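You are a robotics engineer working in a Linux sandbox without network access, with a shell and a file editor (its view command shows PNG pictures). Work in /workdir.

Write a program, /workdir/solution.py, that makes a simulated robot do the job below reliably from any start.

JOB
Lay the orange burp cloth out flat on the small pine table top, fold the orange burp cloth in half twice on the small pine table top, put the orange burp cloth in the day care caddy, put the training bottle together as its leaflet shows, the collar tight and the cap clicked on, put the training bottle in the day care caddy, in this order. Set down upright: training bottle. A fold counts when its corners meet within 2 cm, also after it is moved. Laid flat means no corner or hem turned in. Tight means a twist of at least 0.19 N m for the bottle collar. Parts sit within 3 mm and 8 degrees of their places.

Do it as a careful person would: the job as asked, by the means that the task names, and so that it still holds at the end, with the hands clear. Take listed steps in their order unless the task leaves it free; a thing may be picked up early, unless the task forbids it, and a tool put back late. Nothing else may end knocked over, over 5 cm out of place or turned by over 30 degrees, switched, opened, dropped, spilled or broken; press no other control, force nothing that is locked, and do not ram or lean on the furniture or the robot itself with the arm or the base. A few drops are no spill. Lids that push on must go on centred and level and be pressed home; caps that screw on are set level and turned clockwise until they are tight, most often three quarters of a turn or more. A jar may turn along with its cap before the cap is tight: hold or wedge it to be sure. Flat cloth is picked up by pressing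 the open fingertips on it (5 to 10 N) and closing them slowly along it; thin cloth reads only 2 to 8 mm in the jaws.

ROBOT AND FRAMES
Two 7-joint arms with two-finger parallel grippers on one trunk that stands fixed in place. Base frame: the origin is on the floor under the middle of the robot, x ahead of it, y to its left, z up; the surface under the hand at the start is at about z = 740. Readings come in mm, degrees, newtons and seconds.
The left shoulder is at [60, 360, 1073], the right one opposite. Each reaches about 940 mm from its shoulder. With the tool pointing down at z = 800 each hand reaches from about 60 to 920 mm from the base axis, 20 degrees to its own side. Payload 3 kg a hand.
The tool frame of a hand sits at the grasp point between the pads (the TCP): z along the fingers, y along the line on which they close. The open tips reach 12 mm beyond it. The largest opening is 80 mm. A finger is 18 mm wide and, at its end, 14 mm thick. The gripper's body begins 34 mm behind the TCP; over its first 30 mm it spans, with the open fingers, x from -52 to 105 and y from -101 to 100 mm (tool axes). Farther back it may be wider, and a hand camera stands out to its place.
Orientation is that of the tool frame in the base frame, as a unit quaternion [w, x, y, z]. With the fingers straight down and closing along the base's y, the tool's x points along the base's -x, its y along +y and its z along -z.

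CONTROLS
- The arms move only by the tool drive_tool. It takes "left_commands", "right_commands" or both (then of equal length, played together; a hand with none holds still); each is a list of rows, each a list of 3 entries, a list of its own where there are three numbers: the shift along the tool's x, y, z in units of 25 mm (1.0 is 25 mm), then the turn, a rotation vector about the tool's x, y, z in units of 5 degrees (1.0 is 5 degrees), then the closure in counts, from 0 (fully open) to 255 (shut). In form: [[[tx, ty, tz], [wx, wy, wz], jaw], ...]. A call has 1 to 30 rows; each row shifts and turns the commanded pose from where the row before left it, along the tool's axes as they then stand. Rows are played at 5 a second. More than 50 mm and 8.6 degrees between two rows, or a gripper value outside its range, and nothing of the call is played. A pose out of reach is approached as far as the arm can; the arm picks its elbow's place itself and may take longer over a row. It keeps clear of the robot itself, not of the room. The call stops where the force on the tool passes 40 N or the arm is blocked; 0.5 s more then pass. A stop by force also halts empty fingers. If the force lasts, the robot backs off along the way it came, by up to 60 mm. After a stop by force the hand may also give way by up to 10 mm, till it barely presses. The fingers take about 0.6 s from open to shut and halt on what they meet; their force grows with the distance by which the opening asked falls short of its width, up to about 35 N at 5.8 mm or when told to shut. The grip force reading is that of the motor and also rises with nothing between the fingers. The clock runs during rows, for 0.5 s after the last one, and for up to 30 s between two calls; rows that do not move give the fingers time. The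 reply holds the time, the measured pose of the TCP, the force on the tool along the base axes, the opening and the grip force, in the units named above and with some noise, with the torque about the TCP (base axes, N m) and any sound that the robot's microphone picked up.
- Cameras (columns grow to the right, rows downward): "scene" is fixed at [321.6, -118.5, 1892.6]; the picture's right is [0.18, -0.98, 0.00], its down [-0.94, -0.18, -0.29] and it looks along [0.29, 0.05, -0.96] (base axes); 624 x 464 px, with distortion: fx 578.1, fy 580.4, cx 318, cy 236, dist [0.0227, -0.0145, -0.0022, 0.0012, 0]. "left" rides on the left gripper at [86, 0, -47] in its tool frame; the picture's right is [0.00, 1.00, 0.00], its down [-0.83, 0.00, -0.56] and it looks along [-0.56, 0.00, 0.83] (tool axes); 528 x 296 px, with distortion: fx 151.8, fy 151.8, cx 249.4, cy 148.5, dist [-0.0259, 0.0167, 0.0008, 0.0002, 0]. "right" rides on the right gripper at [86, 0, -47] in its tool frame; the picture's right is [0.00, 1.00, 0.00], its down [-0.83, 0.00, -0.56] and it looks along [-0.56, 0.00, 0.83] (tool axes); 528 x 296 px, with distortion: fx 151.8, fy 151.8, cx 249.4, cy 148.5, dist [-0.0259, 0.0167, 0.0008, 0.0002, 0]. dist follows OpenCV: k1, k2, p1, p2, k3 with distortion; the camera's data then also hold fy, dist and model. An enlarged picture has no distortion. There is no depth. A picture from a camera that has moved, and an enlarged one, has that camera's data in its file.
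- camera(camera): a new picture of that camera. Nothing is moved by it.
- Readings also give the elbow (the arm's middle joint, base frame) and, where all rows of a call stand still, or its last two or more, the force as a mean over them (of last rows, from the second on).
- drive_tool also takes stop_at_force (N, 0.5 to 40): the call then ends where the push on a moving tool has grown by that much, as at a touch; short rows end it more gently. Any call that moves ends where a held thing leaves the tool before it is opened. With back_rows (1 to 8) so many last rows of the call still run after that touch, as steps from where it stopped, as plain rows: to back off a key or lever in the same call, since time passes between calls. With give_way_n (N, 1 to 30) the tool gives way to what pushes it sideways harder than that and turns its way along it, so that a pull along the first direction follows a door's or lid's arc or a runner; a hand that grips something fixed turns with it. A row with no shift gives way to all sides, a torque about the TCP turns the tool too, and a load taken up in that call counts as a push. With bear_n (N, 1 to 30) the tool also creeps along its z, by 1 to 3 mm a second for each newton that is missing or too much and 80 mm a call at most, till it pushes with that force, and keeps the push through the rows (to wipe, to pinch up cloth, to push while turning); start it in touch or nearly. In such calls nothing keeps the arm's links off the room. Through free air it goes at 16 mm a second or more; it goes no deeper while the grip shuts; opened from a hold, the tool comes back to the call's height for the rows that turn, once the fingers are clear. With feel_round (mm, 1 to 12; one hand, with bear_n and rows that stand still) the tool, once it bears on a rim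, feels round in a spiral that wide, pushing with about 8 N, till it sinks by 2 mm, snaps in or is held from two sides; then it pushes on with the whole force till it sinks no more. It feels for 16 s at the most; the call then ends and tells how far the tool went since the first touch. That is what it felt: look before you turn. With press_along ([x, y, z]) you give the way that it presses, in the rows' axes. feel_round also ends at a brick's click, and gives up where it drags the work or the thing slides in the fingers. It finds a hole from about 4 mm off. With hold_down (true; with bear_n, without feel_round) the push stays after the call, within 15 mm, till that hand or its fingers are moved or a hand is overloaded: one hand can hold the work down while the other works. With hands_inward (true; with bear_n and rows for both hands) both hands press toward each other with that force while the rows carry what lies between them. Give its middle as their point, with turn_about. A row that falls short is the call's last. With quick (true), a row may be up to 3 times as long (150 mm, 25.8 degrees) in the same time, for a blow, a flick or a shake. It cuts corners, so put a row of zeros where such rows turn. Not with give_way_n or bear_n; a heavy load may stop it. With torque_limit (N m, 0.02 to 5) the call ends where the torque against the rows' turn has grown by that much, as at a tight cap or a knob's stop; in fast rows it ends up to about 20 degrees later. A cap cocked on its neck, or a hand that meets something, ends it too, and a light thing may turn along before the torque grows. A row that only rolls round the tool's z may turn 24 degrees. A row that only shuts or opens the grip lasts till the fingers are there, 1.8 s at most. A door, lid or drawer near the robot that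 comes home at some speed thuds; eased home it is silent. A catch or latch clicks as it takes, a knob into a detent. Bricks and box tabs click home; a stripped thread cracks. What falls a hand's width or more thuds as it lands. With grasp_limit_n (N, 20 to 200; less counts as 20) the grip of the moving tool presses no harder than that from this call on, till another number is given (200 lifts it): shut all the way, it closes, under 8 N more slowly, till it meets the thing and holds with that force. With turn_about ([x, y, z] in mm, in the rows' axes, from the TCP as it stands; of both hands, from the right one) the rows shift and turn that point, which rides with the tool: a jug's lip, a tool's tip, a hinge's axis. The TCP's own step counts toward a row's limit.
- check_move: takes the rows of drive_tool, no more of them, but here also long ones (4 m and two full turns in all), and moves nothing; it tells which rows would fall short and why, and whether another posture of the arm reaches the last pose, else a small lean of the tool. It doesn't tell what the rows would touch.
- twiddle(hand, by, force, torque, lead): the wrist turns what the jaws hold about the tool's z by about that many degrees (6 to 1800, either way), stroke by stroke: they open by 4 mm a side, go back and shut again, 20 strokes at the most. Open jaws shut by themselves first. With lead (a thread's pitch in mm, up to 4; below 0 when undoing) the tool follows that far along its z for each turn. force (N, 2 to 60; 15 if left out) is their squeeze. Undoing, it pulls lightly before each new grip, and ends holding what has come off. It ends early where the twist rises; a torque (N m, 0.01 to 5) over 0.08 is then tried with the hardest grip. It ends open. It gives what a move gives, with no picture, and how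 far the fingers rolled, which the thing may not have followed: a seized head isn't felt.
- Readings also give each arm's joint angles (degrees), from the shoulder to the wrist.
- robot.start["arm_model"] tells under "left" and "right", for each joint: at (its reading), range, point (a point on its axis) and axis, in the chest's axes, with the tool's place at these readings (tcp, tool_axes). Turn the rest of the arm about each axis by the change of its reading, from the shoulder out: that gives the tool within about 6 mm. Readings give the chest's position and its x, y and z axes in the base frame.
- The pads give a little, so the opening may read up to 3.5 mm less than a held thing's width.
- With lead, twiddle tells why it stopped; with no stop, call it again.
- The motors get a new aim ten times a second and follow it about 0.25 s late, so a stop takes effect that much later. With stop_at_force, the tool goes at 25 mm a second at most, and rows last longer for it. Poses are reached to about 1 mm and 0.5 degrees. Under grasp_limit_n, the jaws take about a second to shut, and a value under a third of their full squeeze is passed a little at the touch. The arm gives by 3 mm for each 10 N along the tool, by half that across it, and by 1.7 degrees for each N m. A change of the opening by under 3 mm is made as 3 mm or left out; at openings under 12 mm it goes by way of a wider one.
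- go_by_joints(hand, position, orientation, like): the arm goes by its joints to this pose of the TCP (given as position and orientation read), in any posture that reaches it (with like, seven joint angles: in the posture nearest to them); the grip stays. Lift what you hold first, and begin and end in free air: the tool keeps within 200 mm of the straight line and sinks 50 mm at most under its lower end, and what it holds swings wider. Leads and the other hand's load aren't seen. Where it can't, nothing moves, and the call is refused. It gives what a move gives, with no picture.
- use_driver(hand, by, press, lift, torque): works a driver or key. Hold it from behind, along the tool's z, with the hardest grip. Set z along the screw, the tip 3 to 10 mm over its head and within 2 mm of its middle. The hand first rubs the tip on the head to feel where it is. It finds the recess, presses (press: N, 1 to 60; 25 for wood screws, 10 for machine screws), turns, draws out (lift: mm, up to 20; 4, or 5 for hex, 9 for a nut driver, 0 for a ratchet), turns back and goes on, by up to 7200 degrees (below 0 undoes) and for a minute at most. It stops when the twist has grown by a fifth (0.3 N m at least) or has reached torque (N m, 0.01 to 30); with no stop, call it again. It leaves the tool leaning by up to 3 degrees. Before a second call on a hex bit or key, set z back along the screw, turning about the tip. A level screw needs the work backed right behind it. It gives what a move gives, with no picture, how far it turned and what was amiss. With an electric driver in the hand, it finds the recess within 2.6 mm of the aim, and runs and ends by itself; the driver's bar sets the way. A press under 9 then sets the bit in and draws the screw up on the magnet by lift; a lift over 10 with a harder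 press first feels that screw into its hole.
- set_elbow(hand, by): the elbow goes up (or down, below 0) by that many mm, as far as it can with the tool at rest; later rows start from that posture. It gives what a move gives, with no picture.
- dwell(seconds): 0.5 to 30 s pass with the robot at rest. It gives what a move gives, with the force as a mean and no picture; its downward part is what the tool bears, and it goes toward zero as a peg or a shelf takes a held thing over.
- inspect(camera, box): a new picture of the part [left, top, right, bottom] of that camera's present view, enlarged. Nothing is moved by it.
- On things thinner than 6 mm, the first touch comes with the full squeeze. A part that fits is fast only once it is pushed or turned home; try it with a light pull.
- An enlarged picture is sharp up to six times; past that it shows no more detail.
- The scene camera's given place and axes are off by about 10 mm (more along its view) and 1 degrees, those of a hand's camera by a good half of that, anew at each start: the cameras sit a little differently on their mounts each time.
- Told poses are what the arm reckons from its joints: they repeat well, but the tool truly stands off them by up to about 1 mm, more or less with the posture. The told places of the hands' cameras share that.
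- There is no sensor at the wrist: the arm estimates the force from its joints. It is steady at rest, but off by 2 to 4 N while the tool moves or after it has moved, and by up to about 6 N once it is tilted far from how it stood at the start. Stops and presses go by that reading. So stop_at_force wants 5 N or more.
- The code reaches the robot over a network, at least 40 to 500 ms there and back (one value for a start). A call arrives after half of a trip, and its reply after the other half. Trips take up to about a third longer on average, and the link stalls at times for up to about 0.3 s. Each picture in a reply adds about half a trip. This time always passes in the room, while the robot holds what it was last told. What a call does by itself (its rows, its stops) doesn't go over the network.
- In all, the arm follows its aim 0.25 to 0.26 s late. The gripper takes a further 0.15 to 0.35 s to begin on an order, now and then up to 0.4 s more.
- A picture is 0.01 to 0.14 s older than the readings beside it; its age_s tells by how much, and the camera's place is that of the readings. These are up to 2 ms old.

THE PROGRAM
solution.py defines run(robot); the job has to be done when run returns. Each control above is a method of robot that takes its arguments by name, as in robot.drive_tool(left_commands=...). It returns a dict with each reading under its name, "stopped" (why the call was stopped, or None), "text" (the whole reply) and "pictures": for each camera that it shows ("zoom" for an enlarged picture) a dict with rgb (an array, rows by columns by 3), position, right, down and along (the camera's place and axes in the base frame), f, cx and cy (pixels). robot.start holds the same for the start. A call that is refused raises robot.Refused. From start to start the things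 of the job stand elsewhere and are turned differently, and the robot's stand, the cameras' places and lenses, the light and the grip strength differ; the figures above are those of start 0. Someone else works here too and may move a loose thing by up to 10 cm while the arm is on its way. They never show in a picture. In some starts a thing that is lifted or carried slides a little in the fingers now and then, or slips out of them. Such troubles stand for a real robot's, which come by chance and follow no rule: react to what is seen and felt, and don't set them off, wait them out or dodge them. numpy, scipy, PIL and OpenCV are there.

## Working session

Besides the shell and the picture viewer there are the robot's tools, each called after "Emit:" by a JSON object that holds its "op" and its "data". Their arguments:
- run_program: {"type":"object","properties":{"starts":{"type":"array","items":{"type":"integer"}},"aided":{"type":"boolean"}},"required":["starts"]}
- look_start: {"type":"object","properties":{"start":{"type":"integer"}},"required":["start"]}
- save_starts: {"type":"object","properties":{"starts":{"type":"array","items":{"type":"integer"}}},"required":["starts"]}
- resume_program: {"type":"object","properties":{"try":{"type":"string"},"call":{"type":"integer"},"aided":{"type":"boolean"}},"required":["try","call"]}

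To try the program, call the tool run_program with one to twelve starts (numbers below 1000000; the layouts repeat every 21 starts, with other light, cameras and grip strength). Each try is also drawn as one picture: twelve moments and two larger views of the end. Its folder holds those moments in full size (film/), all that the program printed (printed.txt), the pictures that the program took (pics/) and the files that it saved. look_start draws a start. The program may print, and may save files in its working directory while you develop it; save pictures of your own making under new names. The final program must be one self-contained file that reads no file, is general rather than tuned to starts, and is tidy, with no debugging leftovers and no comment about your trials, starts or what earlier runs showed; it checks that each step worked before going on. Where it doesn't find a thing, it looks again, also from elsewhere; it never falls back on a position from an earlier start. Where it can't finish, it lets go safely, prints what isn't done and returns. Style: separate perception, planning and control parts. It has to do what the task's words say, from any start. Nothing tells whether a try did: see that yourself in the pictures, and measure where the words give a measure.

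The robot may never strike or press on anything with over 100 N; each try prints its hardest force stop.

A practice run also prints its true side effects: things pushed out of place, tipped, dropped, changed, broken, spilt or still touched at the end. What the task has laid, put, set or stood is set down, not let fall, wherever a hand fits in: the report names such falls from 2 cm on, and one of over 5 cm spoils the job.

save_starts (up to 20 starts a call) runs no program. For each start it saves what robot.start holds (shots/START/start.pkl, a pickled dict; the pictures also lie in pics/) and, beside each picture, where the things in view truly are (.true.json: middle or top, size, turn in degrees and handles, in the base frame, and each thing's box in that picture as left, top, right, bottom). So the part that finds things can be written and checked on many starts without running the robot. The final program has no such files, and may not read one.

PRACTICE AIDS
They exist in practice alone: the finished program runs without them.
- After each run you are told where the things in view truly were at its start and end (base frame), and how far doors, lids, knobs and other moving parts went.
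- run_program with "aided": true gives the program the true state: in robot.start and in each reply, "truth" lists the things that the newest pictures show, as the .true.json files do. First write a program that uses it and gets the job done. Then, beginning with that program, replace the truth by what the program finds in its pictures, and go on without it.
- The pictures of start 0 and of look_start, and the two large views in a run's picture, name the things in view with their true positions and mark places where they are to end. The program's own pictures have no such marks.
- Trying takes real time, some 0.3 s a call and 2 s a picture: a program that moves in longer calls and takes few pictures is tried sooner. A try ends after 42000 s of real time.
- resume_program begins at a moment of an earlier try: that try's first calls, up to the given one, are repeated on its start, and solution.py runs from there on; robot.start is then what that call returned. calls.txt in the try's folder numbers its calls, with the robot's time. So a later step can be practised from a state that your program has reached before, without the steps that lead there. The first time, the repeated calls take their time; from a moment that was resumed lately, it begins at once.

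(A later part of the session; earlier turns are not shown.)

View /workdir/runs/194_start388/film.png

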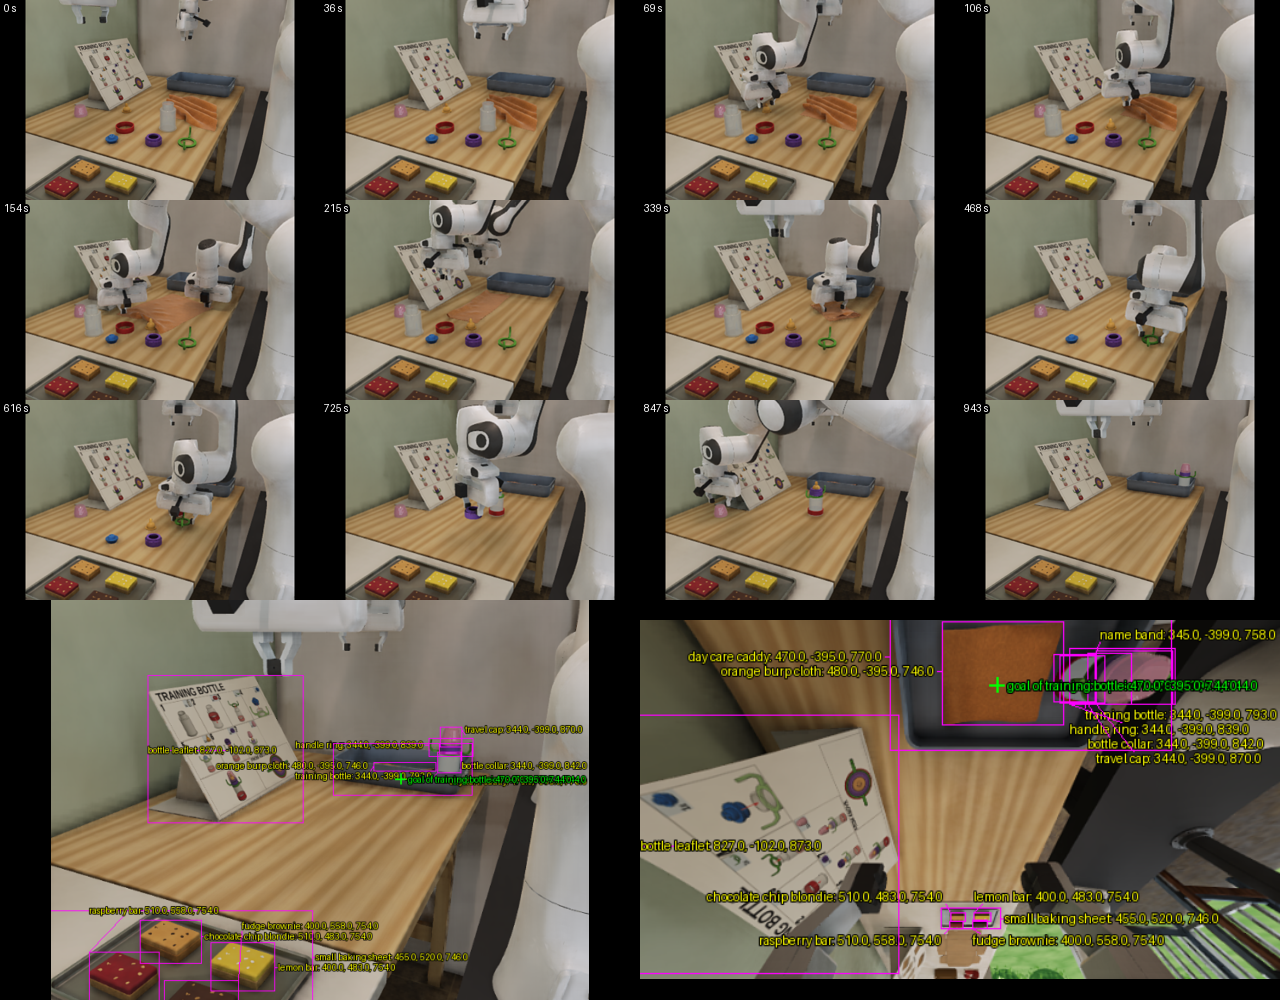

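```bash
cd /workdir; cat dev/use.sh; cat dev/whole.py; cat dev/peek.py; cat src/80_bottle.py
```

```text
#!/bin/bash
# use.sh NAME: point solution.py at a dev module; use.sh final: build the self-contained file
if [ "$1" = final ]; then cat /workdir/src/*.py > /workdir/solution.py; else printf "import sys; sys.path.insert(0,'/workdir/dev')\nfrom $1 import run\n" > /workdir/solution.py; fi
from wrap import *
import wrap
def keeping(cls,name,tag):
    fn=getattr(cls,name)
    def w(s,*a,**k):
        r=fn(s,*a,**k); keep(s.station,tag if not a else a[0].name.split()[-1]); return r
    setattr(cls,name,w)
def hooks():
    for c,n,t in((BottleWork,'clear_cloth_zone','cleared'),(ClothWork,'lay_flat','flat'),(ClothWork,'fold_once','fold1'),(ClothWork,'fold_again','fold2'),(ClothWork,'pack','packed'),(BottleWork,'fit',''),(BottleWork,'assemble','assembled')): keeping(c,n,t)
def run(robot):
    R=setup(robot); hooks(); K.run(R)
from wrap import *
import wrap
from PIL import Image
def run(robot):
    R=setup(robot); s=robot.start
    res({k:s[k] for k in s if k.endswith(('_position','_width','_force','stopped')) and 'chest' not in k})
    P=[Image.fromarray(R.camera(camera=c)['pictures'][c]['rgb']) for c in('right','left')]
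    snap(None,200); P.append(Image.fromarray(R.last['pictures']['zoom']['rgb'])); res(cloth_truth())
    W=Image.new('RGB',(1600,340))
    for i,im in enumerate(P): im.thumbnail((530,338)); W.paste(im,(i*530,0))
    W.save('/workdir/view/peek_%s.png'%os.path.basename(os.getcwd())[:3])


# ======================================================================================
# The job: the bottle
# ======================================================================================

RELEASE_Z = {BAND: 782.5, RING: 817.5, VENT: 828.0, NIPPLE: 842.0, COLLAR: 830.0, CAP: 848.0}
FEELING_Z = {BAND: 815.0, RING: 833.0, VENT: 852.0, NIPPLE: 864.0, COLLAR: 858.0, CAP: 872.0}
SEAT_SLACK = {BAND: 2.5, RING: 2.5, VENT: 2.5, NIPPLE: 5.0, COLLAR: 8.0, CAP: 8.0}
WIDTH_WITHOUT = {BAND: 61.5, RING: 48.0, VENT: 8.0, NIPPLE: 8.0, COLLAR: 39.0, CAP: 28.0}
NECK_Z, TIGHT_Z, HEADROOM = 844.5, 855.7, 26.0


class BottleWork:
    """Moves the bottle's parts with the left hand, puts them together, and packs the bottle with the right."""

    def __init__(self, station):
        self.station, self.arms, self.eyes, self.scene = station, station.arms, station.eyes, station.scene

    # ---------------------------------------------------------------- taking and leaving parts

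    def handles_on(self, part):
        return self.scene.handles if self.scene.ring_z(part) else None

    def hover_over(self, hand, part, pitches):
        """Brings the open hand over a part, looks again till the part is where it was thought; returns the grasp."""
        scene = self.scene
        for _ in range(5):
            place, handles = scene.places[part], scene.handles
            plan = plan_grasp(scene, hand, part, place, self.arms.pose(hand)[3], pitches, self.handles_on(part))
            grasp, room = plan or (None, 0.0)
            if pitches is not PITCHES and room < 5:
                self.shift(part, plan_bench if part is WHOLE else plan_parking)
                continue
            if room < 1:
                self.make_room(part)
                continue
            self.station.rest(OTHER[hand])
            self.station.travel(hand, shifted(grasp, dz=100), GRIPS[part].opening)
            if not self.station.sight(hand, part):
                self.find_again(part)
            elif np.linalg.norm(scene.places[part] - place) < 8 and abs(wrap(scene.handles - handles, 0, 180)) < 12:
                return pose(scene.places[part], grasp[2], grasp[3], grasp[4:])
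        raise Trouble(f"the {part.name} could not be pinned down")

    def take(self, hand, part, pitches=PITCHES):
        """Picks a part off the table; returns the pose in which it was gripped."""
        grip = GRIPS[part]
        for _ in range(3):
            grasp = self.hover_over(hand, part, pitches)
            above = max(TABLE_Z + part.height + TIP + 4 - grasp[2], 10.0)
            self.arms.move(hand, shifted(grasp, dz=above), step=25.0, tolerance=1.5)
            self.station.touch_down(hand, grasp[2], force=9.0, step=5.0)
            if self.arms.pose(hand)[2] < grasp[2] + 2.5:
                self.arms.set_opening([hand], 0.0, rows=3, grasp_limit_n=20)
                if abs(self.arms.opening(hand) - grip.width) < 4:
                    self.station.load[hand] = part
                    self.arms.move(hand, shifted(grasp, dz=CARRY_HEIGHT), step=7.0)
                    return grasp
            self.arms.set_opening([hand], grip.opening)
            self.station.lift([hand], 100)
        raise Trouble(f"the {part.name} could not be gripped")

    def offset_in_hand(self, view, part):
        """How far the held part seems to sit from its place between the fingers; raises Dropped if it is gone."""
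        here, grip = self.arms.pose(LEFT), GRIPS[part]
        seen, score = find_upright([view], [(part, here[2] - grip.height)], here[:2] - 24, here[:2] + 25, WHOLE_PICTURE)
        if self.arms.opening(LEFT) < 0.6 * grip.width:
            raise Dropped(f"the {part.name} slipped out of the hand")
        return np.linalg.norm(seen - here[:2]) if score > 0.1 else np.inf

    def set_down(self, part, place, pitch, handles):
        """Stands the held part on the table; handles is the bearing of the ring's handles less the hand's yaw."""
        plan = plan_grasp(self.scene, LEFT, part, place, self.arms.pose(LEFT)[3], [pitch])
        if plan is None:
            raise Trouble(f"there is no way to set the {part.name} down")
        self.station.travel(LEFT, at_height(plan[0], max(self.arms.pose(LEFT)[2], plan[0][2] + CARRY_HEIGHT)))
        self.station.touch_down(LEFT, plan[0][2] + 0.3, force=6.0, step=2.5)
        if part is RING:
            self.scene.handles = plan[0][3] + handles
        self.leave(LEFT, part)

    def leave(self, hand, part):
        """Opens a hand, notes the part as being there, and takes the hand up."""
        self.station.load[hand] = None
        self.scene.places[part] = self.arms.pose(hand)[:2]
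        self.arms.set_opening([hand], GRIPS[part].opening)
        self.station.lift([hand], 105)

    def stand_up(self, part, lie):
        """Takes a fallen part across its axis and lets it down on its foot; returns whether there was room for that."""
        arms, hand, opening = self.arms, hand_for(lie.foot), FALLEN_GRIPS[part].opening
        self.station.rest(OTHER[hand])
        for way in islice(plan_standing_up(self.scene, hand, part, lie), 8):
            self.station.travel(hand, way[0], opening)
            arms.straighten(hand)
            if arms.can_follow(hand, track_along(way, 60.0, 10.0)):
                break
        else:
            return False
        (_, approach, grip, *rolling, release, _), before = way, dict(arms.readings)
        arms.move(hand, approach, step=25.0)
        arms.try_move({hand: [grip]}, step=5.0, stop_at_force=9.0)
        if arms.is_at({hand: grip}, 4.0):
            arms.set_opening([hand], 0.0, rows=3, grasp_limit_n=20)
        if 0.8 * GRIPS[part].width < arms.opening(hand) < opening - 5:
            with suppress(Dropped):
                arms.try_move({hand: [*rolling, shifted(release, dz=12)]}, step=15.0, turn=6.0)
                self.station.touch_down(hand, release[2], force=6.0, step=2.5)
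        arms.set_opening([hand], opening, rows=3)
        self.scene.places[part] = arms.pose(hand)[:2]
        away = backed_off(arms.pose(hand), 70.0)
        arms.try_move({hand: [away, shifted(away, dz=50), pose(away, CROSSING_Z, away[3])]}, step=15.0)
        if arms.readings[hand + "_joint angles"][5] < 0:
            arms.take_posture(hand, before, before[hand + "_joint angles"])
        return True

    def bring_into_open(self, part, lie):
        """Takes a fallen part from above and leaves it, still lying, where there is room around it."""
        scene, station, hand = self.scene, self.station, hand_for(lie.foot)
        lengthways = lie.toward if part in (BOTTLE, WHOLE) else None
        plan = plan_grasp(scene, hand, part, scene.places[part], REST[hand][3], PITCHES, lengthways, ANY_GRIP)
        if plan is None or plan[1] < 1:
            raise Trouble(f"the fallen {part.name} cannot be reached")
        grasp, place = plan[0], plan_bench(scene, part)
        station.travel(hand, shifted(grasp, dz=100), FULL_OPENING)
        station.touch_down(hand, grasp[2], force=6.0, step=5.0)
        with suppress(Dropped):
            self.arms.set_opening([hand], 0.0, rows=3, grasp_limit_n=20)
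            station.load[hand] = part
            station.lift([hand], CARRY_HEIGHT)
            station.travel(hand, pose(place, grasp[2] + CARRY_HEIGHT, middle_yaw(hand, place)))
            station.touch_down(hand, grasp[2], force=6.0, step=2.5)
        self.leave(hand, part)

    def is_beside_bottle(self, part):
        return part in PARTS[1:] and np.linalg.norm(self.scene.places[part] - self.scene.places[BOTTLE]) < 120

    def make_room(self, part):
        """Slides the bottle by its neck away from a part that cannot be reached beside it."""
        if not self.is_beside_bottle(part):
            raise Trouble(f"the {part.name} cannot be reached")
        self.station.rest(RIGHT)
        neck = self.reach_around_bottle(NECK_Z)
        with suppress(Dropped):
            self.arms.set_opening([LEFT], 0.0, rows=3, grasp_limit_n=20)
            self.arms.try_move({LEFT: [pose(plan_room(self.scene, part), neck[2] + 1, neck[3])]}, step=6.0)
        self.leave(LEFT, BOTTLE)
        self.look_from_above(neck[3])

    def find_again(self, part):
        """Finds a part that is not where it was, and stands it up if it has fallen over."""
        for _ in range(7):
            self.station.rest(LEFT, RIGHT)
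            lie = self.station.find_fallen(part)
            if lie is None:
                return
            if self.stand_up(part, lie):
                continue
            if self.is_beside_bottle(part):
                self.make_room(part)
            else:
                self.bring_into_open(part, lie)
        raise Trouble(f"the {part.name} could not be stood up")

    def shift(self, part, choose_place):
        """Moves a part to the place that choose_place gives, and sees that it stands there."""
        for _ in range(5):
            try:
                grasp = self.take(LEFT, part)
                pitch = grasp[4:] @ heading(grasp[3])
                self.set_down(part, choose_place(self.scene, part), pitch, self.scene.handles - grasp[3])
                if self.station.sight(LEFT, part):
                    return
            except Dropped:
                self.leave(LEFT, part)
            self.find_again(part)
        raise Trouble(f"the {part.name} could not be moved")

    def clear_cloth_zone(self):
        for part in sorted(PARTS, key=lambda p: -p.height):
            if cloth_zone_gap(self.scene, part, self.scene.places[part]) < 0:
                self.shift(part, plan_parking)
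        self.station.rest(LEFT)

    # ---------------------------------------------------------------- putting the bottle together

    @property
    def bench_yaw(self):
        return middle_yaw(LEFT, self.scene.places[BOTTLE])

    def look_at_bottle(self):
        """Notes where the bottle stands under the hand; returns the view, or None if it is not there."""
        place = self.scene.places[BOTTLE]
        view = self.eyes.look(LEFT, place, 45.0, (TABLE_Z, self.arms.pose(LEFT)[2] + 10))
        return view if self.station.note_part([view], BOTTLE, place - 20, place + 21, 0.3) else None

    def bring_over_bottle(self, part, yaw):
        """Carries the held part over the bottle; returns the pose there, or None if either of them has moved."""
        z = self.scene.stack_top + HEADROOM + GRIPS[part].height
        for _ in range(3):
            place = self.scene.places[BOTTLE]
            self.station.travel(LEFT, pose(place, z, yaw))
            view = self.look_at_bottle()
            if view is None or self.offset_in_hand(view, part) > 2.5:
                return None
            if np.linalg.norm(self.scene.places[BOTTLE] - place) < 6:
                return pose(self.scene.places[BOTTLE], z, yaw)
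        return None

    def lower_onto_bottle(self, part, over):
        """Lowers the held part to its seat, trying a little aside where it catches; returns whether it got there."""
        z, start_z = RELEASE_Z[part] + GRIPS[part].height, over[2] - HEADROOM + 6
        for radius, angle in [(0.0, 0.0), *product((1.2, 2.2), (0, 180, 60, 240, 120, 300))]:
            start = pose(over[:2] + radius * heading(angle), start_z, over[3])
            self.arms.move(LEFT, start, step=8.0, tolerance=1.0)
            caught = part is RING and self.arms.follow({LEFT: plan_circling(start)}, stop_at_force=7.0)
            if not caught and not self.station.touch_down(LEFT, z + 6, force=7.0, step=4.0):
                self.station.touch_down(LEFT, z, force=6.0, step=1.5)
            if self.arms.pose(LEFT)[2] < z + SEAT_SLACK[part]:
                return True
            self.arms.try_move({LEFT: [shifted(self.arms.pose(LEFT), dz=5)]}, step=5.0)
            start_z = self.arms.pose(LEFT)[2]
        return False

    def look_from_above(self, yaw):
        """Looks at the bottle with the empty hand over it, and for it if it has been moved."""
        for _ in range(3):
            self.station.travel(LEFT, pose(self.scene.places[BOTTLE], self.scene.stack_top + 70, yaw))
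            view = self.look_at_bottle()
            if view is not None:
                return view
            self.station.locate_parts([BOTTLE])
        raise Trouble("the bottle was not found")

    def sits_right(self, part):
        """Whether a part that was let go is seen, from one of two sides, on the bottle's axis at its seat's height."""
        for turn in (0.0, 60.0):
            view = self.look_from_above(self.bench_yaw + turn)
            axis = self.scene.places[BOTTLE]
            seen, score = find_upright([view], [(part, SEAT_Z[part])], axis - 12, axis + 13)
            if score > 0.2 and np.linalg.norm(seen - axis) < 3.0:
                return True
        return False

    def put_aside(self, part, place, handles):
        self.station.lift_to(LEFT, self.scene.stack_top + HEADROOM + GRIPS[part].height)
        self.set_down(part, place, 0.0, handles)

    def reach_around_bottle(self, z, turn=0.0):
        """Lowers the open fingers on either side of the bottle, clear of its handles; returns the hand's pose."""
        yaw = self.scene.handles if RING in self.scene.fitted else self.bench_yaw + turn
        self.arms.asked_opening[LEFT] = FULL_OPENING
        self.look_from_above(wrap(yaw, self.bench_yaw, 180.0))
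        self.station.touch_down(LEFT, z, force=6.0, step=5.0)
        return self.arms.pose(LEFT)

    def take_back(self, part, turn):
        """Feels for a part on the bottle and returns it to the table; tells whether there was anything to feel."""
        middle = self.reach_around_bottle(FEELING_Z[part], turn)
        with suppress(Dropped):
            for aside in np.outer((0, 12, -12), heading(middle[3])):
                self.arms.set_opening([LEFT], FULL_OPENING)
                self.arms.try_move({LEFT: [shifted(middle, *aside)]}, step=5.0)
                self.arms.set_opening([LEFT], WIDTH_WITHOUT[part] - 1.5, rows=3, grasp_limit_n=20)
                if self.arms.opening(LEFT) > WIDTH_WITHOUT[part]:
                    self.arms.set_opening([LEFT], 0.0)
                    self.station.load[LEFT] = part
                    self.put_aside(part, plan_parking(self.scene, part), 0.0)
                    return True
        self.leave(LEFT, part)
        return False

    def recover(self, part):
        """Deals with a part that slipped on its way to the bottle; returns whether it has fallen into its seat."""
        self.leave(LEFT, part)
        for turn in (0.0, 50.0, -50.0):
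            if np.linalg.norm(self.scene.places[part] - self.scene.places[BOTTLE]) > 40:
                break
            if part is BAND and self.sits_right(part):
                return True
            if not self.take_back(part, turn):
                break
            self.look_from_above(self.bench_yaw)
        self.find_again(part)
        return False

    def put_on_seat(self, part):
        """Takes a part from the table and leaves it on the bottle, or else where it stood; returns whether it is on."""
        grip = GRIPS[part]
        grasp = self.take(LEFT, part, [0])
        handles = self.scene.handles - grasp[3]
        over = self.bring_over_bottle(part, self.bench_yaw + (150.0 if part is COLLAR else 0.0))
        if over is None or not self.lower_onto_bottle(part, over):
            self.put_aside(part, self.scene.places[part], handles)
            return False
        if part is COLLAR:
            self.arms.hold([LEFT], 3, bear_n=10)
            self.roll(300.0, 12.0, bear_n=10)
            self.arms.hold([LEFT], 2, bear_n=3)
        self.arms.set_opening([LEFT], grip.width + (7 if part is COLLAR else 16))
        self.station.load[LEFT] = None
        self.station.lift_to(LEFT, max(self.scene.stack_top, SEAT_Z[part] + part.height) + 30)
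        return True

    def restore_under(self, part):
        """After a failed try with a part, puts back the loose part under it if that has come off the bottle."""
        scene, under = self.scene, PARTS[PARTS.index(part) - 1]
        if under not in (VENT, NIPPLE):
            self.look_from_above(self.bench_yaw)
        elif not self.sits_right(under):
            scene.fitted, both_at = scene.fitted[:-1], scene.places[part]
            elsewhere = plan_parking(replace(scene, places={**scene.places, under: both_at}), part)
            self.shift(part, lambda *_: elsewhere)
            scene.places[under] = both_at
            self.find_again(under)
            self.restore_under(under)
            self.fit(under)

    def fit(self, part):
        """Puts a part on the bottle, makes it fast, and sees or feels that it sits right."""
        for _ in range(5):
            try:
                if self.put_on_seat(part):
                    break
            except Dropped:
                if self.recover(part):
                    break
            self.restore_under(part)
        else:
            raise Trouble(f"the {part.name} could not be put on the bottle")
        del self.scene.places[part]
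        self.scene.fitted += (part,)
        if part is COLLAR:
            self.screw_collar_tight()
        if part is CAP:
            self.press_cap_home()
        elif not self.sits_right(part):
            raise Trouble(f"the {part.name} does not sit right on the bottle")

    def roll(self, degrees, per_row, **options):
        """Turns the left hand clockwise, seen from above; returns why it stopped, or None."""
        rows = int(np.ceil(degrees / per_row))
        return self.arms.drive({LEFT: [((0, 0, 0), (0, 0, degrees / rows), 0.0)] * rows}, **options)

    def screw_collar_tight(self):
        """Twists the collar by its boss under a 30 N press till the bottle turns along, which takes about 0.35 N m.

        A collar that has jammed on its thread never lets the fingertips down to their height on a tight one.
        """
        yaw, lowest = self.bench_yaw + 75.0, np.inf
        self.look_from_above(yaw)
        for _ in range(8):
            place, handles = self.scene.places[BOTTLE], self.scene.handles
            self.arms.asked_opening[LEFT] = 50.0
            self.arms.move(LEFT, pose(place, 884.0, yaw), step=20.0, tolerance=1.5)
            self.station.touch_down(LEFT, TIGHT_Z + 7, force=7.0, step=5.0)
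            self.arms.hold([LEFT], 3, bear_n=6)
            self.arms.set_opening([LEFT], 0.0, rows=2, grasp_limit_n=200)
            self.arms.hold([LEFT], 5, bear_n=30)
            stopped = self.roll(140.0, 5.0, bear_n=30, torque_limit=1.0)
            pressed = self.arms.readings["left_force"][2] > 24 and not stopped
            lowest = min(lowest, self.arms.pose(LEFT)[2])
            self.arms.hold([LEFT], 3, bear_n=4)
            self.arms.set_opening([LEFT], 54.0)
            self.station.lift([LEFT], 40.0)
            self.look_from_above(yaw)
            if pressed and wrap(handles - self.scene.handles, 70.0, 180.0) > 25 and lowest < TIGHT_Z + 2.6:
                return
        raise Trouble("the collar did not come tight")

    def press_cap_home(self):
        """Presses on the cap with the shut fingertips, and feels that its top ends as high as a clicked-on one's."""
        home = SEAT_Z[CAP] + CAP.height + TIP
        self.arms.set_opening([LEFT], 0.0)
        self.arms.move(LEFT, pose(self.scene.places[BOTTLE], home + 14, self.arms.pose(LEFT)[3]), step=8.0)
        for force in (8, 18, 30, 30):
            self.arms.hold([LEFT], 5, bear_n=force)
        clicked = home - 3 < self.arms.pose(LEFT)[2] < home + 2
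        self.station.lift([LEFT], 50)
        if not clicked:
            raise Trouble("the cap did not click on")

    def assemble(self):
        self.station.rest(RIGHT)
        self.shift(BOTTLE, plan_bench)
        for part in PARTS[1:]:
            self.fit(part)
        self.scene.places[WHOLE] = self.scene.places.pop(BOTTLE)

    # ---------------------------------------------------------------- packing it

    def carry_to_caddy(self, release):
        """Stands the bottle in the caddy, or beside it if it slides in the fingers or its place is not free."""
        arms, station = self.arms, self.station
        beside = shifted(release, dy=self.scene.caddy.high[1] + 90 - release[1], dz=TABLE_Z - CADDY_FLOOR_Z)
        over_rim = release[2] + CADDY_RIM_Z - CADDY_FLOOR_Z + HEADROOM
        self.take(RIGHT, WHOLE, [release[4]])
        width = arms.opening(RIGHT)
        station.travel(RIGHT, shifted(beside, dz=CARRY_HEIGHT))
        arms.move(RIGHT, at_height(beside, over_rim), step=14.0)
        arms.straighten(RIGHT, twist=8.0)
        for goal in (release, beside) if abs(arms.opening(RIGHT) - width) < 1.5 else (beside,):
            arms.try_move({RIGHT: [at_height(p, over_rim) for p in (arms.pose(RIGHT), goal)]}, step=14.0)
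            if not station.touch_down(RIGHT, goal[2] + 8, force=6.0, step=5.0):
                station.touch_down(RIGHT, goal[2] - 4)
            if arms.pose(RIGHT)[2] < goal[2] + HEADROOM:
                return self.leave(RIGHT, WHOLE)
        raise Trouble("the bottle could not be set down")

    def pack(self):
        """Lifts the finished bottle by the foot of its cap and stands it in the caddy, before the cloth."""
        for _ in range(5):
            self.station.rest(LEFT)
            self.station.locate_caddy()
            try:
                self.carry_to_caddy(plan_standing_in(self.scene.caddy, self.station.look_into_caddy()))
                if self.station.sight(RIGHT, WHOLE) and self.scene.caddy.distance(self.scene.places[WHOLE]) < -25:
                    return
            except Dropped:
                self.leave(RIGHT, WHOLE)
                self.find_again(WHOLE)
        raise Trouble("the bottle could not be stood in the caddy")
```

```bash
cd /workdir; cat src/20_control.py src/60_station.py src/90_run.py
```

```text
# ======================================================================================
# Control
# ======================================================================================

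class Arms:
    """Drives the hands through poses and keeps the latest readings."""

    ROWS_PER_CALL = 30

    def __init__(self, robot):
        self.robot = robot
        self.readings = dict(robot.start)
        self.asked_opening = {LEFT: FULL_OPENING, RIGHT: FULL_OPENING}

    def pose(self, hand):
        return pose_from_reading(hand, self.readings[hand + "_position"], self.readings[hand + "_orientation"])

    def opening(self, hand):
        return self.readings[hand + "_width"]

    @staticmethod
    def command(shift, turn, opening):
        return [(np.asarray(shift) / 25).tolist(), (np.asarray(turn) / 5).tolist(),
                float(np.clip(255 * (1 - opening / FULL_OPENING), 0, 255))]

    def drive(self, steps, **options):
        """Plays steps, hand -> [(shift, turn, opening)] in the tool's axes; returns why it stopped, or None."""
        for first in range(0, len(next(iter(steps.values()))), self.ROWS_PER_CALL):
            commands = {}
            for hand, rows in steps.items():
                rows = rows[first:first + self.ROWS_PER_CALL]
                commands[hand + "_commands"] = [self.command(*row) for row in rows]
                self.asked_opening[hand] = rows[-1][2]
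            self.readings.update(self.robot.drive_tool(**commands, **options))
            if "left the tool" in (self.readings["stopped"] or ""):
                raise Dropped("something slipped out of a hand")
            if self.readings["stopped"]:
                return self.readings["stopped"]
        return None

    def steps_along(self, hand, track, openings=None):
        track = [self.pose(hand), *track]
        axes = [tool_axes(p) for p in track]
        return [(axes[i].T @ (track[i + 1][:3] - track[i][:3]),
                 Rotation.from_matrix(axes[i].T @ axes[i + 1]).as_rotvec(degrees=True),
                 self.asked_opening[hand] if openings is None else openings[i])
                for i in range(len(track) - 1)]

    def can_follow(self, hand, track):
        track = track[::-(1 + (len(track) - 1) // self.ROWS_PER_CALL)][::-1]
        rows = [self.command(*step) for step in self.steps_along(hand, track)]
        return "fall short" not in self.robot.check_move(**{hand + "_commands": rows})["text"]

    def follow(self, tracks, openings=None, **options):
        """Plays one row for each pose of the tracks, hand -> [pose]."""
        return self.drive({hand: self.steps_along(hand, track, openings) for hand, track in tracks.items()}, **options)

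    def try_move(self, ways, step=40.0, turn=8.0, rest=0, **options):
        """Moves the hands together along straight lines through their waypoints, hand -> [pose]."""
        tracks = {hand: [self.pose(hand)] for hand in ways}
        for goals in zip(*ways.values()):
            changes = [goal - track[-1] for goal, track in zip(goals, tracks.values())]
            count = int(np.ceil(max(max(np.linalg.norm(c[:3]) / step, (abs(c[3]) + np.hypot(*c[4:])) / turn, 1)
                                    for c in changes)))
            for change, track in zip(changes, tracks.values()):
                track.extend([track[-1] + change * i / count for i in range(1, count + 1)])
        return self.follow({hand: track[1:] + track[-1:] * rest for hand, track in tracks.items()}, **options)

    def is_at(self, goals, tolerance):
        misses = [self.pose(hand) - goal for hand, goal in goals.items()]
        return all(np.linalg.norm(miss[:3]) < tolerance and np.linalg.norm(miss[3:]) < tolerance + 1 for miss in misses)

    def move_together(self, goals, step=40.0, tolerance=3.0, **options):
        """Moves the hands straight to their goals, hand -> pose; raises Trouble if they stay well short of them."""
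        for attempt in range(3):
            damping = 0.4 if attempt and self.is_at(goals, 4.0) else 0.0
            ways = {hand: [goal + damping * (self.pose(hand) - goal)] for hand, goal in goals.items()}
            stopped = self.try_move(ways, step, **options)
            if self.is_at(goals, tolerance) or (stopped and "reach" not in stopped):
                break
        if not self.is_at(goals, 4.0):
            raise Trouble(f"a hand did not get where it was sent ({stopped or 'out of reach'})")

    def move(self, hand, goal, step=40.0, **options):
        self.move_together({hand: goal}, step, **options)

    def take_posture(self, hand, readings, like):
        """Goes to the pose of these readings in the posture nearest to like, if the arm can."""
        with suppress(self.robot.Refused):
            self.readings.update(self.robot.go_by_joints(hand=hand, position=readings[hand + "_position"],
                                                         orientation=readings[hand + "_orientation"], like=like))

    def straighten(self, hand, twist=-5.0):
        """Undoes, high in the air, the twist that the upper arm gathers and that swings the elbow out."""
        angles = self.readings[hand + "_joint angles"]
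        if self.pose(hand)[2] > 930 and abs(angles[2] - twist) > 8:
            self.take_posture(hand, self.readings, twisted_posture(self.robot.start["arm_model"][hand], angles, twist))

    def hold(self, hands, rows, **options):
        """Rows that stand still, e.g. to let a press build up."""
        return self.drive({h: [((0, 0, 0), (0, 0, 0), self.asked_opening[h])] * rows for h in hands}, **options)

    def set_opening(self, hands, opening, rows=1, **options):
        return self.drive({h: [((0, 0, 0), (0, 0, 0), opening)] * rows for h in hands}, **options)


# ======================================================================================
# The job: looking around and moving about
# ======================================================================================

class Station:
    """The robot at its table, with what it knows of the scene."""

    def __init__(self, robot):
        self.arms = Arms(robot)
        self.eyes = Eyes(robot, self.arms)
        self.scene = None
        self.load = {LEFT: None, RIGHT: None}

    def travel(self, hand, goal, opening=None):
        """Takes a hand to goal past everything on the table; slowly if it carries a part."""
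        load, start = self.load[hand], self.arms.pose(hand)
        step = 14.0 if load else 40.0
        boxes = hand_boxes(max(self.arms.opening(hand), opening or 0.0), load)
        route = []
        if load and start[2] < TABLE_Z + GRIPS[load].height + 2 * CARRY_HEIGHT:
            route = plan_low_carry(self.scene, hand, start, goal, boxes, load)
        route += plan_route(self.scene, hand, [start, *route][-1], goal, boxes, [load])
        if opening is not None:
            self.arms.asked_opening[hand] = opening
        for waypoint in route[:-1]:
            if not self.arms.is_at({hand: waypoint}, 3.0):
                if hand == RIGHT:
                    self.arms.straighten(RIGHT)
                self.arms.move(hand, waypoint, step=step)
        if hand == RIGHT:
            self.arms.straighten(RIGHT)
        self.arms.move(hand, goal, step=step)

    def rest(self, *hands):
        for hand in hands:
            if np.linalg.norm(self.arms.pose(hand) - REST[hand]) > 10:
                self.travel(hand, REST[hand])
                self.arms.straighten(hand)

    def look_down(self, hand, camera_xy, distance, yaw, tilt, *window):
        self.travel(hand, plan_lookout(hand, camera_xy, distance, yaw, tilt), FULL_OPENING)
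        return self.eyes.look(hand, *window)

    def calibrate(self):
        """Learns both hand cameras; returns the views taken for that."""
        hands, pictures = {LEFT: 210.0, RIGHT: -190.0}, {LEFT: [], RIGHT: []}
        self.arms.move_together({hand: pose(self.arms.pose(hand), SAFE_Z) for hand in hands})
        for yaw, tilt in ((0, 22), (-55, 22), (0, 0), (55, 22)):
            self.arms.move_together({hand: camera_over([470.0, y, TABLE_Z], 390.0, yaw, tilt)
                                     for hand, y in hands.items()}, rest=1)
            for hand in hands:
                pictures[hand].append(self.eyes.picture(hand))
        return [view for hand in hands for view in self.eyes.calibrate(hand, pictures[hand])]

    def survey(self):
        views = self.calibrate()
        self.arms.move(LEFT, REST[LEFT])
        table = self.search("table", find_table, views, [(540, -100), (400, 0)], 390.0, 15.0)
        x, y = max(table.low[0] + 130, 440.0), table.centre[1]
        leaflet = self.search("leaflet", lambda seen: find_leaflet(seen[-1:], table), [],
                              [(x, y), (x + 60, y + 60), (x, y - 80)], 390.0, 0.0)
        self.scene = Scene(table, Box(table.centre, np.zeros(2)), leaflet, {})
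        self.locate_caddy()
        self.rest(RIGHT)
        self.locate_parts(PARTS)

    def search(self, name, finder, views, lookouts, distance, tilt):
        """Runs finder on the views at hand, then with more that the right hand takes from high up."""
        for lookout in [None] * bool(views) + lookouts:
            if lookout is not None:
                self.arms.try_move({RIGHT: [camera_over([*lookout, TABLE_Z], distance, 0.0, tilt)]}, rest=1)
                views = views + [self.eyes.look(RIGHT)]
            found = finder(views)
            if found is not None:
                return found
        raise Trouble(f"the {name} was not found")

    def locate_caddy(self):
        table = self.scene.table
        for along, across in ((200, 170), (140, 260), (260, 240)):
            view = self.look_down(RIGHT, np.maximum(table.low + [along, across], [480, -420]), 390.0, 0.0, 22.0)
            caddy = find_caddy([view], table)
            if caddy is not None:
                self.scene.caddy = caddy
                return
        raise Trouble("the caddy was not found")

    def look_into_caddy(self):
        """The cloth as it lies in the caddy."""
        caddy = self.scene.caddy
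        for along in (0.3, 0.0, 0.5):
            view = self.look_down(RIGHT, caddy.point(along, 0), 300.0, 90.0, 22.0, caddy.centre, CADDY_SIZE / 2 + 10)
            cloth = find_cloth(view, caddy.centre, CADDY_SIZE / 2 + 10, {}, CADDY_FLOOR_Z + 6)
            if cloth is not None and caddy.distance(cloth.outline).max() < 0:
                return cloth
        raise Trouble("the cloth does not lie in the caddy")

    def look_across(self, lookouts, distance, half, target=None):
        """Views from over the lookouts, each by the hand on that side, of a target or of what lies under them."""
        views = []
        for lookout in lookouts:
            hand = hand_for(lookout)
            self.rest(OTHER[hand])
            views.append(self.look_down(hand, lookout, distance, REST[hand][3], 20.0,
                                        lookout if target is None else target, half, (TABLE_Z, TABLE_Z + 30)))
        self.rest(RIGHT)
        return views

    def scan_table(self, *first):
        """Views from any lookouts that are to come first, then of the table's left part from other sides each time."""
        offsets = (((170, -170), (340, -170)), ((120, -20), (400, -40)), ((150, -450), (300, -450)))
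        for lookouts in (*first, *(self.scene.table.corners[3] + offsets)):
            yield self.look_across(lookouts, 400.0, np.array([280, 240]))

    def locate_parts(self, parts):
        """Finds upright parts on the table."""
        missing = list(parts)
        for views in self.scan_table():
            missing = [part for part in missing if not self.note_part(views, part, *self.scene.parts_area, 0.3)]
            if not missing:
                return
        raise Trouble(f"the {missing[0].name} was not found standing on the table")

    def find_fallen(self, part):
        """Looks for a part that is not where it was and notes its place; returns how it lies, or None if it stands."""
        marks = [(BELLY, TABLE_Z), (CAP, SEAT_Z[CAP])] if part is WHOLE else [(part, TABLE_Z)]
        table, lost_at = self.scene.table, self.scene.places[part]
        grid = Grid(*((table.low, table.high) if part is WHOLE else self.scene.parts_area), 4.0)
        allowed = partial(self.scene.could_stand, part)
        preference = allowed(grid.xy) * 500 / (500 + np.linalg.norm(grid.xy - lost_at, axis=2))
        for overview in self.scan_table([lost_at]):
            for _ in range(2):
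                near, strength = find_patch(overview, marks[-1][0].colour, grid, preference)
                if strength < 0.1:
                    break
                lookouts = near + [(0, 0), (140 if near[0] < 480 else -140, 0), (-20, 90)]
                views = self.look_across(lookouts, 330.0, 35 + 0.8 * part.height, near)
                if self.note_part(views, part, near - 60, near + 61, 0.65):
                    return None
                lie, match = find_lie(views, part, marks, near, allowed)
                if match > 0.2 and (lie.tilt > 5 or lie.foot[2] > TABLE_Z + 10):
                    self.scene.places[part] = lie.on_axis(part.height / 2)[:2]
                    return lie
                if self.note_part(views, part, near - 60, near + 61, 0.3):
                    return None
                preference[np.linalg.norm(grid.xy - near, axis=2) < 50] = 0
        raise Trouble(f"the {part.name} was not found on the table")

    def note_part(self, views, part, low, high, least, lowest=BEYOND_FINGERS):
        """Notes where a part stands if the views show it well enough between these corners; returns whether they do."""
        scene, marks = self.scene, self.scene.marks(part)
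        place, score = find_upright(views, marks, low, high, lowest, partial(scene.could_stand, part))
        against_white = part is BOTTLE and place[1] > scene.table.high[1] - 50
        if score < (0.6 * least if against_white or marks[0][0] is not part else least):
            return False
        scene.places[part] = place
        if scene.ring_z(part):
            scene.handles = find_handles(views, place, scene.ring_z(part))
        return True

    def sight(self, hand, part):
        """Looks at a part's place from where the hand is; returns whether it stands there, and notes just where."""
        place = self.scene.places[part]
        view = self.eyes.look(hand, place, 62.0, (TABLE_Z, TABLE_Z + part.height))
        return self.note_part([view], part, place - 20, place + 21, 0.3, WHOLE_PICTURE)

    def touch_down(self, hand, lowest, force=5.0, step=1.5):
        """Lowers a hand till it touches something or its TCP is at lowest; returns whether it touched."""
        goal = at_height(self.arms.pose(hand), lowest)
        return self.arms.try_move({hand: [goal]}, step=step, stop_at_force=force) is not None

    def lift(self, hands, by, step=30.0):
        """Takes the push off slowly, then goes straight up."""
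        poses = {hand: self.arms.pose(hand) for hand in hands}
        self.arms.try_move({hand: [shifted(p, dz=10)] for hand, p in poses.items()}, step=5.0)
        self.arms.try_move({hand: [shifted(p, dz=by)] for hand, p in poses.items()}, step=step)

    def lift_to(self, hand, z):
        self.lift([hand], max(10.0, z - self.arms.pose(hand)[2]))

    def let_go(self):
        """Sets down whatever the hands hold and takes them clear."""
        for hand in (LEFT, RIGHT):
            with suppress(Trouble):
                if self.arms.asked_opening[hand] == 0 and self.arms.opening(hand) > 0.6:
                    self.touch_down(hand, TABLE_Z + TIP + 5, force=6.0, step=5.0)
                    self.arms.set_opening([hand], min(self.arms.opening(hand) + 20, FULL_OPENING))
            with suppress(Trouble):
                self.load[hand] = None
                self.lift_to(hand, 980.0)
                if self.scene:
                    self.rest(hand)


# ======================================================================================
# The job
# ======================================================================================

STEPS = ("lay the cloth out flat", "fold the cloth in half twice", "put the cloth in the caddy",
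         "put the bottle together", "put the bottle in the caddy")


def do_job(station, done):
    """Does the steps in their order and adds each one to done once it has been seen to have worked."""
    station.survey()
    cloth, bottle = ClothWork(station), BottleWork(station)
    bottle.clear_cloth_zone()
    for step, action in zip(STEPS, (cloth.lay_flat, cloth.fold, cloth.pack, bottle.assemble, bottle.pack)):
        action()
        done.append(step)
    station.rest(LEFT, RIGHT)


def run(robot):
    station, done = Station(robot), []
    try:
        do_job(station, done)
    except (Trouble, robot.Refused) as trouble:
        with suppress(robot.Refused):
            station.let_go()
        print(f"Stopped: {trouble}.")
    left = [step for step in STEPS if step not in done]
    print("Not done: " + "; ".join(left) + "." if left else "The job is done.")
```

```bash
cd /workdir; dev/use.sh whole; sed -n 1,200p dev/wrap.py | cut -c1-220 | head -70; grep -h "STOP\|stopped" runs/18[0-9]_*/calls.log | sed 's/.*\(STOP\|stopped\)//' | sed 's/[0-9.]\+/N/g' | cut -c1-70 | sort | uniq -c | sort -rn | head
```

```text
"""dev wrapper: logging, truth checks, step selection"""
from devlib import *
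import cv2,traceback
K=build(); globals().update({k:v for k,v in K.__dict__.items() if not k.startswith('__')})
NM=dict(zip(PARTS,['training bottle','name band','handle ring','air vent','bottle nipple','bottle collar','travel cap']))
R=None
def fmt(a):
    if isinstance(a,np.ndarray) and a.size>24: return '.'
    if isinstance(a,np.ndarray): return np.array2string(a,precision=1,suppress_small=True).replace('\n','')
    if isinstance(a,(float,np.floating)): return '%.2f'%a
    if isinstance(a,(tuple,list)): return '('+' '.join(map(fmt,a))+')'
    if isinstance(a,Part): return a.name
    if isinstance(a,Lie): return 'Lie%s t%d b%d'%(fmt(a.foot),a.tilt,a.toward)
    if isinstance(a,Box): return 'Box%s%s%.1f'%(fmt(a.centre),fmt(a.size),a.yaw)
    if isinstance(a,Cloth): return '%.3f %s %s'%(a.area/CLOTH_SIZE.prod(),fmt(a.box),str(a.corners.round().astype(int).tolist()).replace(' ',''))
    if isinstance(a,(str,int,bool,np.bool_)) or a is None: return str(a)
    return '.'
def log(*a):
    t=' '.join(x for x in map(fmt,a) if x not in('.','(.)','(. .)')); print('#',t,file=R.f,flush=True); print(R.n,t,file=open('steps.log','a'))
def trace(owner,name,after=None,enter=False):
    fn=getattr(owner,name)
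    def w(*a,**k):
        if enter: log('>',name,*a)
        try: r=fn(*a,**k)
        except Trouble as e: log('!',name,*a,str(e)); raise
        log(name,*a,'->',r,*([after(r,*a,**k)] if after else [])); return r
    setattr(owner,name,w)
def true_part(p):
    t=R.truth.get(NM[p]); return t and (np.array(t['centre'][:2]),t['foot_top_z'][0],t['tilt'])
def part_err(r,views,m,*_,**k):
    t=true_part(m[0][0]); return t and ('err',r[0]-t[0],'tz',t[1],'tilt',t[2])
def cloth_truth(*a):
    t=R.truth.get('orange burp cloth')
    if not t: return ''
    C=np.array(t['own_corners']); d=lambda i,j:int(round(np.linalg.norm(C[i]-C[j])))
    return 'TRUE %s top %d %s gaps %s'%(str(C.round().astype(int).tolist()).replace(' ',''),t['top_z'],t['lies_open'],[d(0,1),d(3,2)]+[max(d(i,j) for i in range(4) for j in range(i))])
def setup(robot):
    global R
    R=Proxy(robot)
    trace(K,'find_upright',part_err); trace(K,'find_handles',lambda *a:(R.truth.get('handle ring',{}).get('yaw'),R.truth.get('bottle collar',{}).get('foot_top_z')))
    fc=Arms.can_follow
    def cf(s,h,t): r=fc(s,h,t); log('can_follow',h,len(t),r); return r
    Arms.can_follow=cf
    for n in('find_table','find_caddy','find_leaflet','plan_parking','plan_bench','plan_low_carry','find_hem','find_halves'): trace(K,n)
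    trace(K,'find_patch'); trace(K,'find_lie',lambda r,v,p,*a:('mid',r[0].on_axis(p.height/2),'true',str({k:v for k,v in R.truth.get(NM.get(p,'training bottle'),{}).items() if k in('centre','tilt')})))
    trace(K,'find_cloth',cloth_truth); trace(K,'find_front_edge',lambda *a:('true',R.truth['small pine table top']['top'][0]-360.))
    for c in (BottleWork,getattr(K,'ClothWork',None)):
        for n in list(vars(c)) if c else []:
            if not n.startswith('_') and callable(getattr(c,n)) and n not in('look_at_bottle','handles_on','look','check_fold','lies_flat','slide','measure_overhang','scoop_at_edge','fold'): trace(c,n)
    trace(Station,'let_go',enter=True)
    return R
def keep(st,tag):
    pickle.dump(dict(cal=st.eyes.calibration,scene=st.scene.__dict__|{'places':{p.name:v for p,v in st.scene.places.items()},'fitted':[p.name for p in st.scene.fitted],**{k:getattr(st.scene,k).__dict__ for k in('table','
def restore(st,f):
    d=pickle.load(open(f,'rb')); s=d['scene']; st.eyes.calibration=d['cal']; st.arms.asked_opening=d['asked']
    s.pop('stack_top',0); s.setdefault('cloth_on_table',any(t in f for t in('cleared','flat','fold'))); st.scene=Scene(**{**s,'fitted':tuple(p for p in PARTS if p.name in s.get('fitted',())),'places':{p:s['places'][p.nam
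def pop():
    q=json.load(open('/workdir/dev/queue.json')); json.dump(q[1:],open('/workdir/dev/queue.json','w')); return q[0]
def res(*a):
    print(os.path.basename(os.getcwd())[:3],*[fmt(x) if not isinstance(x,(dict,)) else x for x in a],file=open('/workdir/dev/results.txt','a'))
def resume(robot,run,tag):
    st=Station(setup(robot)); restore(st,f'/workdir/runs/{run}/state_{tag}.pk'); st.arms.readings.update(R.dwell(seconds=0.5)); return st
SC=[]
def snap(P=None,hf=200):
    """zoomed scene picture about P; returns the true corners"""
    if not SC: SC.append(R.camera(camera='scene')['pictures']['scene'])
    s=SC[0]; P=np.array(R.truth['orange burp cloth']['centre'] if P is None else P,float)-s['position']; d=P@s['along']
    u,v=s['cx']+s['f']*(P@s['right'])/d,s['cy']+s['f']*(P@s['down'])/d; h=s['f']*hf/d
    R.inspect(camera='scene',box=[int(max(0,u-h*1.34)),int(max(0,v-h)),int(min(624,u+h*1.34)),int(min(464,v+h))])
    return np.array(R.truth['orange burp cloth']['own_corners'])
     68  in row N (right hand): the force on the tool changed by as much as wa
     40  in row N (left hand): the force on the tool changed by as much as was
```

Emit:
{"op": "run_program", "data": {"starts": [388,396], "aided": true}}

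```text
start 388: the program ran to its end; ended at 773 s after 515 calls; force stops 0; side effects: none; picture: runs/195_start388/film.png
truly, at the start (base frame, mm): orange burp cloth middle [418.0, -59.0, 751.0], its own corners [[327.0, -161.0, 741.0], [565.0, -220.0, 746.0], [512.0, 46.0, 741.0], [271.0, 100.0, 742.0]], 60% lying open; small pine table top top [610.0, -83.0, 740.0], turned 90.0 degrees; day caddy top [470.0, -395.0, 744.0], turned -90.0 degrees; training bottle middle [430.0, 146.0, 789.0], turned 98.0 degrees; name band middle [563.0, 223.0, 749.0], turned 32.0 degrees; handle ring middle [331.0, 217.0, 757.0], turned 99.0 degrees; air vent middle [554.0, 313.0, 751.0], turned 22.0 degrees; bottle nipple middle [655.0, 73.0, 758.0], turned 28.0 degrees; bottle collar middle [428.0, 264.0, 752.0], turned -31.0 degrees; travel cap middle [800.0, 190.0, 761.0], turned 80.0 degrees; day care caddy middle [470.0, -395.0, 770.0], turned -90.0 degrees; bottle leaflet middle [827.0, -102.0, 873.0], turned -87.0 degrees; chocolate chip blondie middle [510.0, 483.0, 754.0], turned -93.0 degrees
truly, at the end (base frame, mm): orange burp cloth middle [480.0, -397.0, 746.0], its own corners [[387.0, -333.0, 746.0], [388.0, -333.0, 745.0], [394.0, -338.0, 747.0], [392.0, -332.0, 746.0]], 27% lying open; small pine table top top [610.0, -83.0, 740.0], turned 90.0 degrees; day caddy top [470.0, -395.0, 744.0], turned -90.0 degrees; training bottle middle [344.0, -399.0, 793.0], turned 5.0 degrees; name band middle [345.0, -399.0, 758.0], turned -65.0 degrees; handle ring middle [345.0, -399.0, 839.0], turned 0.0 degrees; bottle nipple middle [344.0, -399.0, 863.0], turned -60.0 degrees; bottle collar middle [344.0, -399.0, 842.0], turned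 -158.0 degrees; travel cap middle [344.0, -399.0, 869.0], turned 25.0 degrees; lemon bar middle [400.0, 483.0, 754.0], turned -89.0 degrees; day care caddy middle [470.0, -395.0, 770.0], turned -90.0 degrees; chocolate chip blondie middle [510.0, 483.0, 754.0], turned -93.0 degrees; small baking sheet middle [455.0, 520.0, 746.0], turned -90.0 degrees; fudge brownie middle [400.0, 558.0, 754.0], turned -87.0 degrees; raspberry bar middle [510.0, 558.0, 754.0], turned -91.0 degrees; bottle leaflet middle [827.0, -102.0, 873.0], turned -87.0 degrees
The job is done.

start 396: the program ran to its end; ended at 948 s after 621 calls; force stops 0; side effects: none; picture: runs/195_start396/film.png
truly, at the start (base frame, mm): orange burp cloth middle [413.0, -72.0, 751.0], its own corners [[318.0, -171.0, 741.0], [557.0, -235.0, 745.0], [509.0, 31.0, 741.0], [269.0, 91.0, 742.0]], 60% lying open; small pine table top top [610.0, -82.0, 740.0], turned 90.0 degrees; day caddy top [470.0, -395.0, 744.0], turned -90.0 degrees; training bottle middle [541.0, 211.0, 789.0], turned -7.0 degrees; name band middle [765.0, 264.0, 749.0], turned -86.0 degrees; handle ring middle [308.0, 289.0, 757.0], turned 73.0 degrees; air vent middle [415.0, 147.0, 751.0], turned 150.0 degrees; bottle nipple middle [642.0, 163.0, 758.0], turned -101.0 degrees; bottle collar middle [315.0, 158.0, 752.0], turned -32.0 degrees; travel cap middle [793.0, 166.0, 761.0], turned 102.0 degrees; bottle leaflet middle [794.0, -157.0, 873.0], turned -96.0 degrees; day care caddy middle [470.0, -395.0, 770.0], turned -90.0 degrees; chocolate chip blondie middle [510.0, 483.0, 754.0], turned -93.0 degrees
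truly, at the end (base frame, mm): orange burp cloth middle [479.0, -392.0, 747.0], its own corners [[387.0, -335.0, 746.0], [386.0, -334.0, 745.0], [382.0, -347.0, 747.0], [381.0, -334.0, 747.0]], 27% lying open; small pine table top top [610.0, -82.0, 740.0], turned 90.0 degrees; day caddy top [470.0, -395.0, 744.0], turned -90.0 degrees; training bottle middle [347.0, -397.0, 793.0], turned -115.0 degrees; name band middle [347.0, -397.0, 758.0], turned 167.0 degrees; handle ring middle [347.0, -398.0, 839.0], turned -5.0 degrees; air vent middle [347.0, -398.0, 843.0], turned 51.0 degrees; bottle nipple middle [348.0, -398.0, 863.0], turned 157.0 degrees; bottle collar middle [347.0, -397.0, 842.0], turned 88.0 degrees; travel cap middle [347.0, -397.0, 869.0], turned 45.0 degrees; lemon bar middle [400.0, 483.0, 754.0], turned -89.0 degrees; day care caddy middle [470.0, -395.0, 770.0], turned -90.0 degrees; chocolate chip blondie middle [510.0, 483.0, 754.0], turned -93.0 degrees; small baking sheet middle [455.0, 520.0, 746.0], turned -90.0 degrees; bottle leaflet middle [794.0, -157.0, 873.0], turned -96.0 degrees; fudge brownie middle [400.0, 558.0, 754.0], turned -87.0 degrees
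truly, parts that move: brown pizza box inner wall turns from 90 (shut) to 0 (open) degrees: -0 at the start, -0 to -0 on the way, -0 at the end
The job is done.
```

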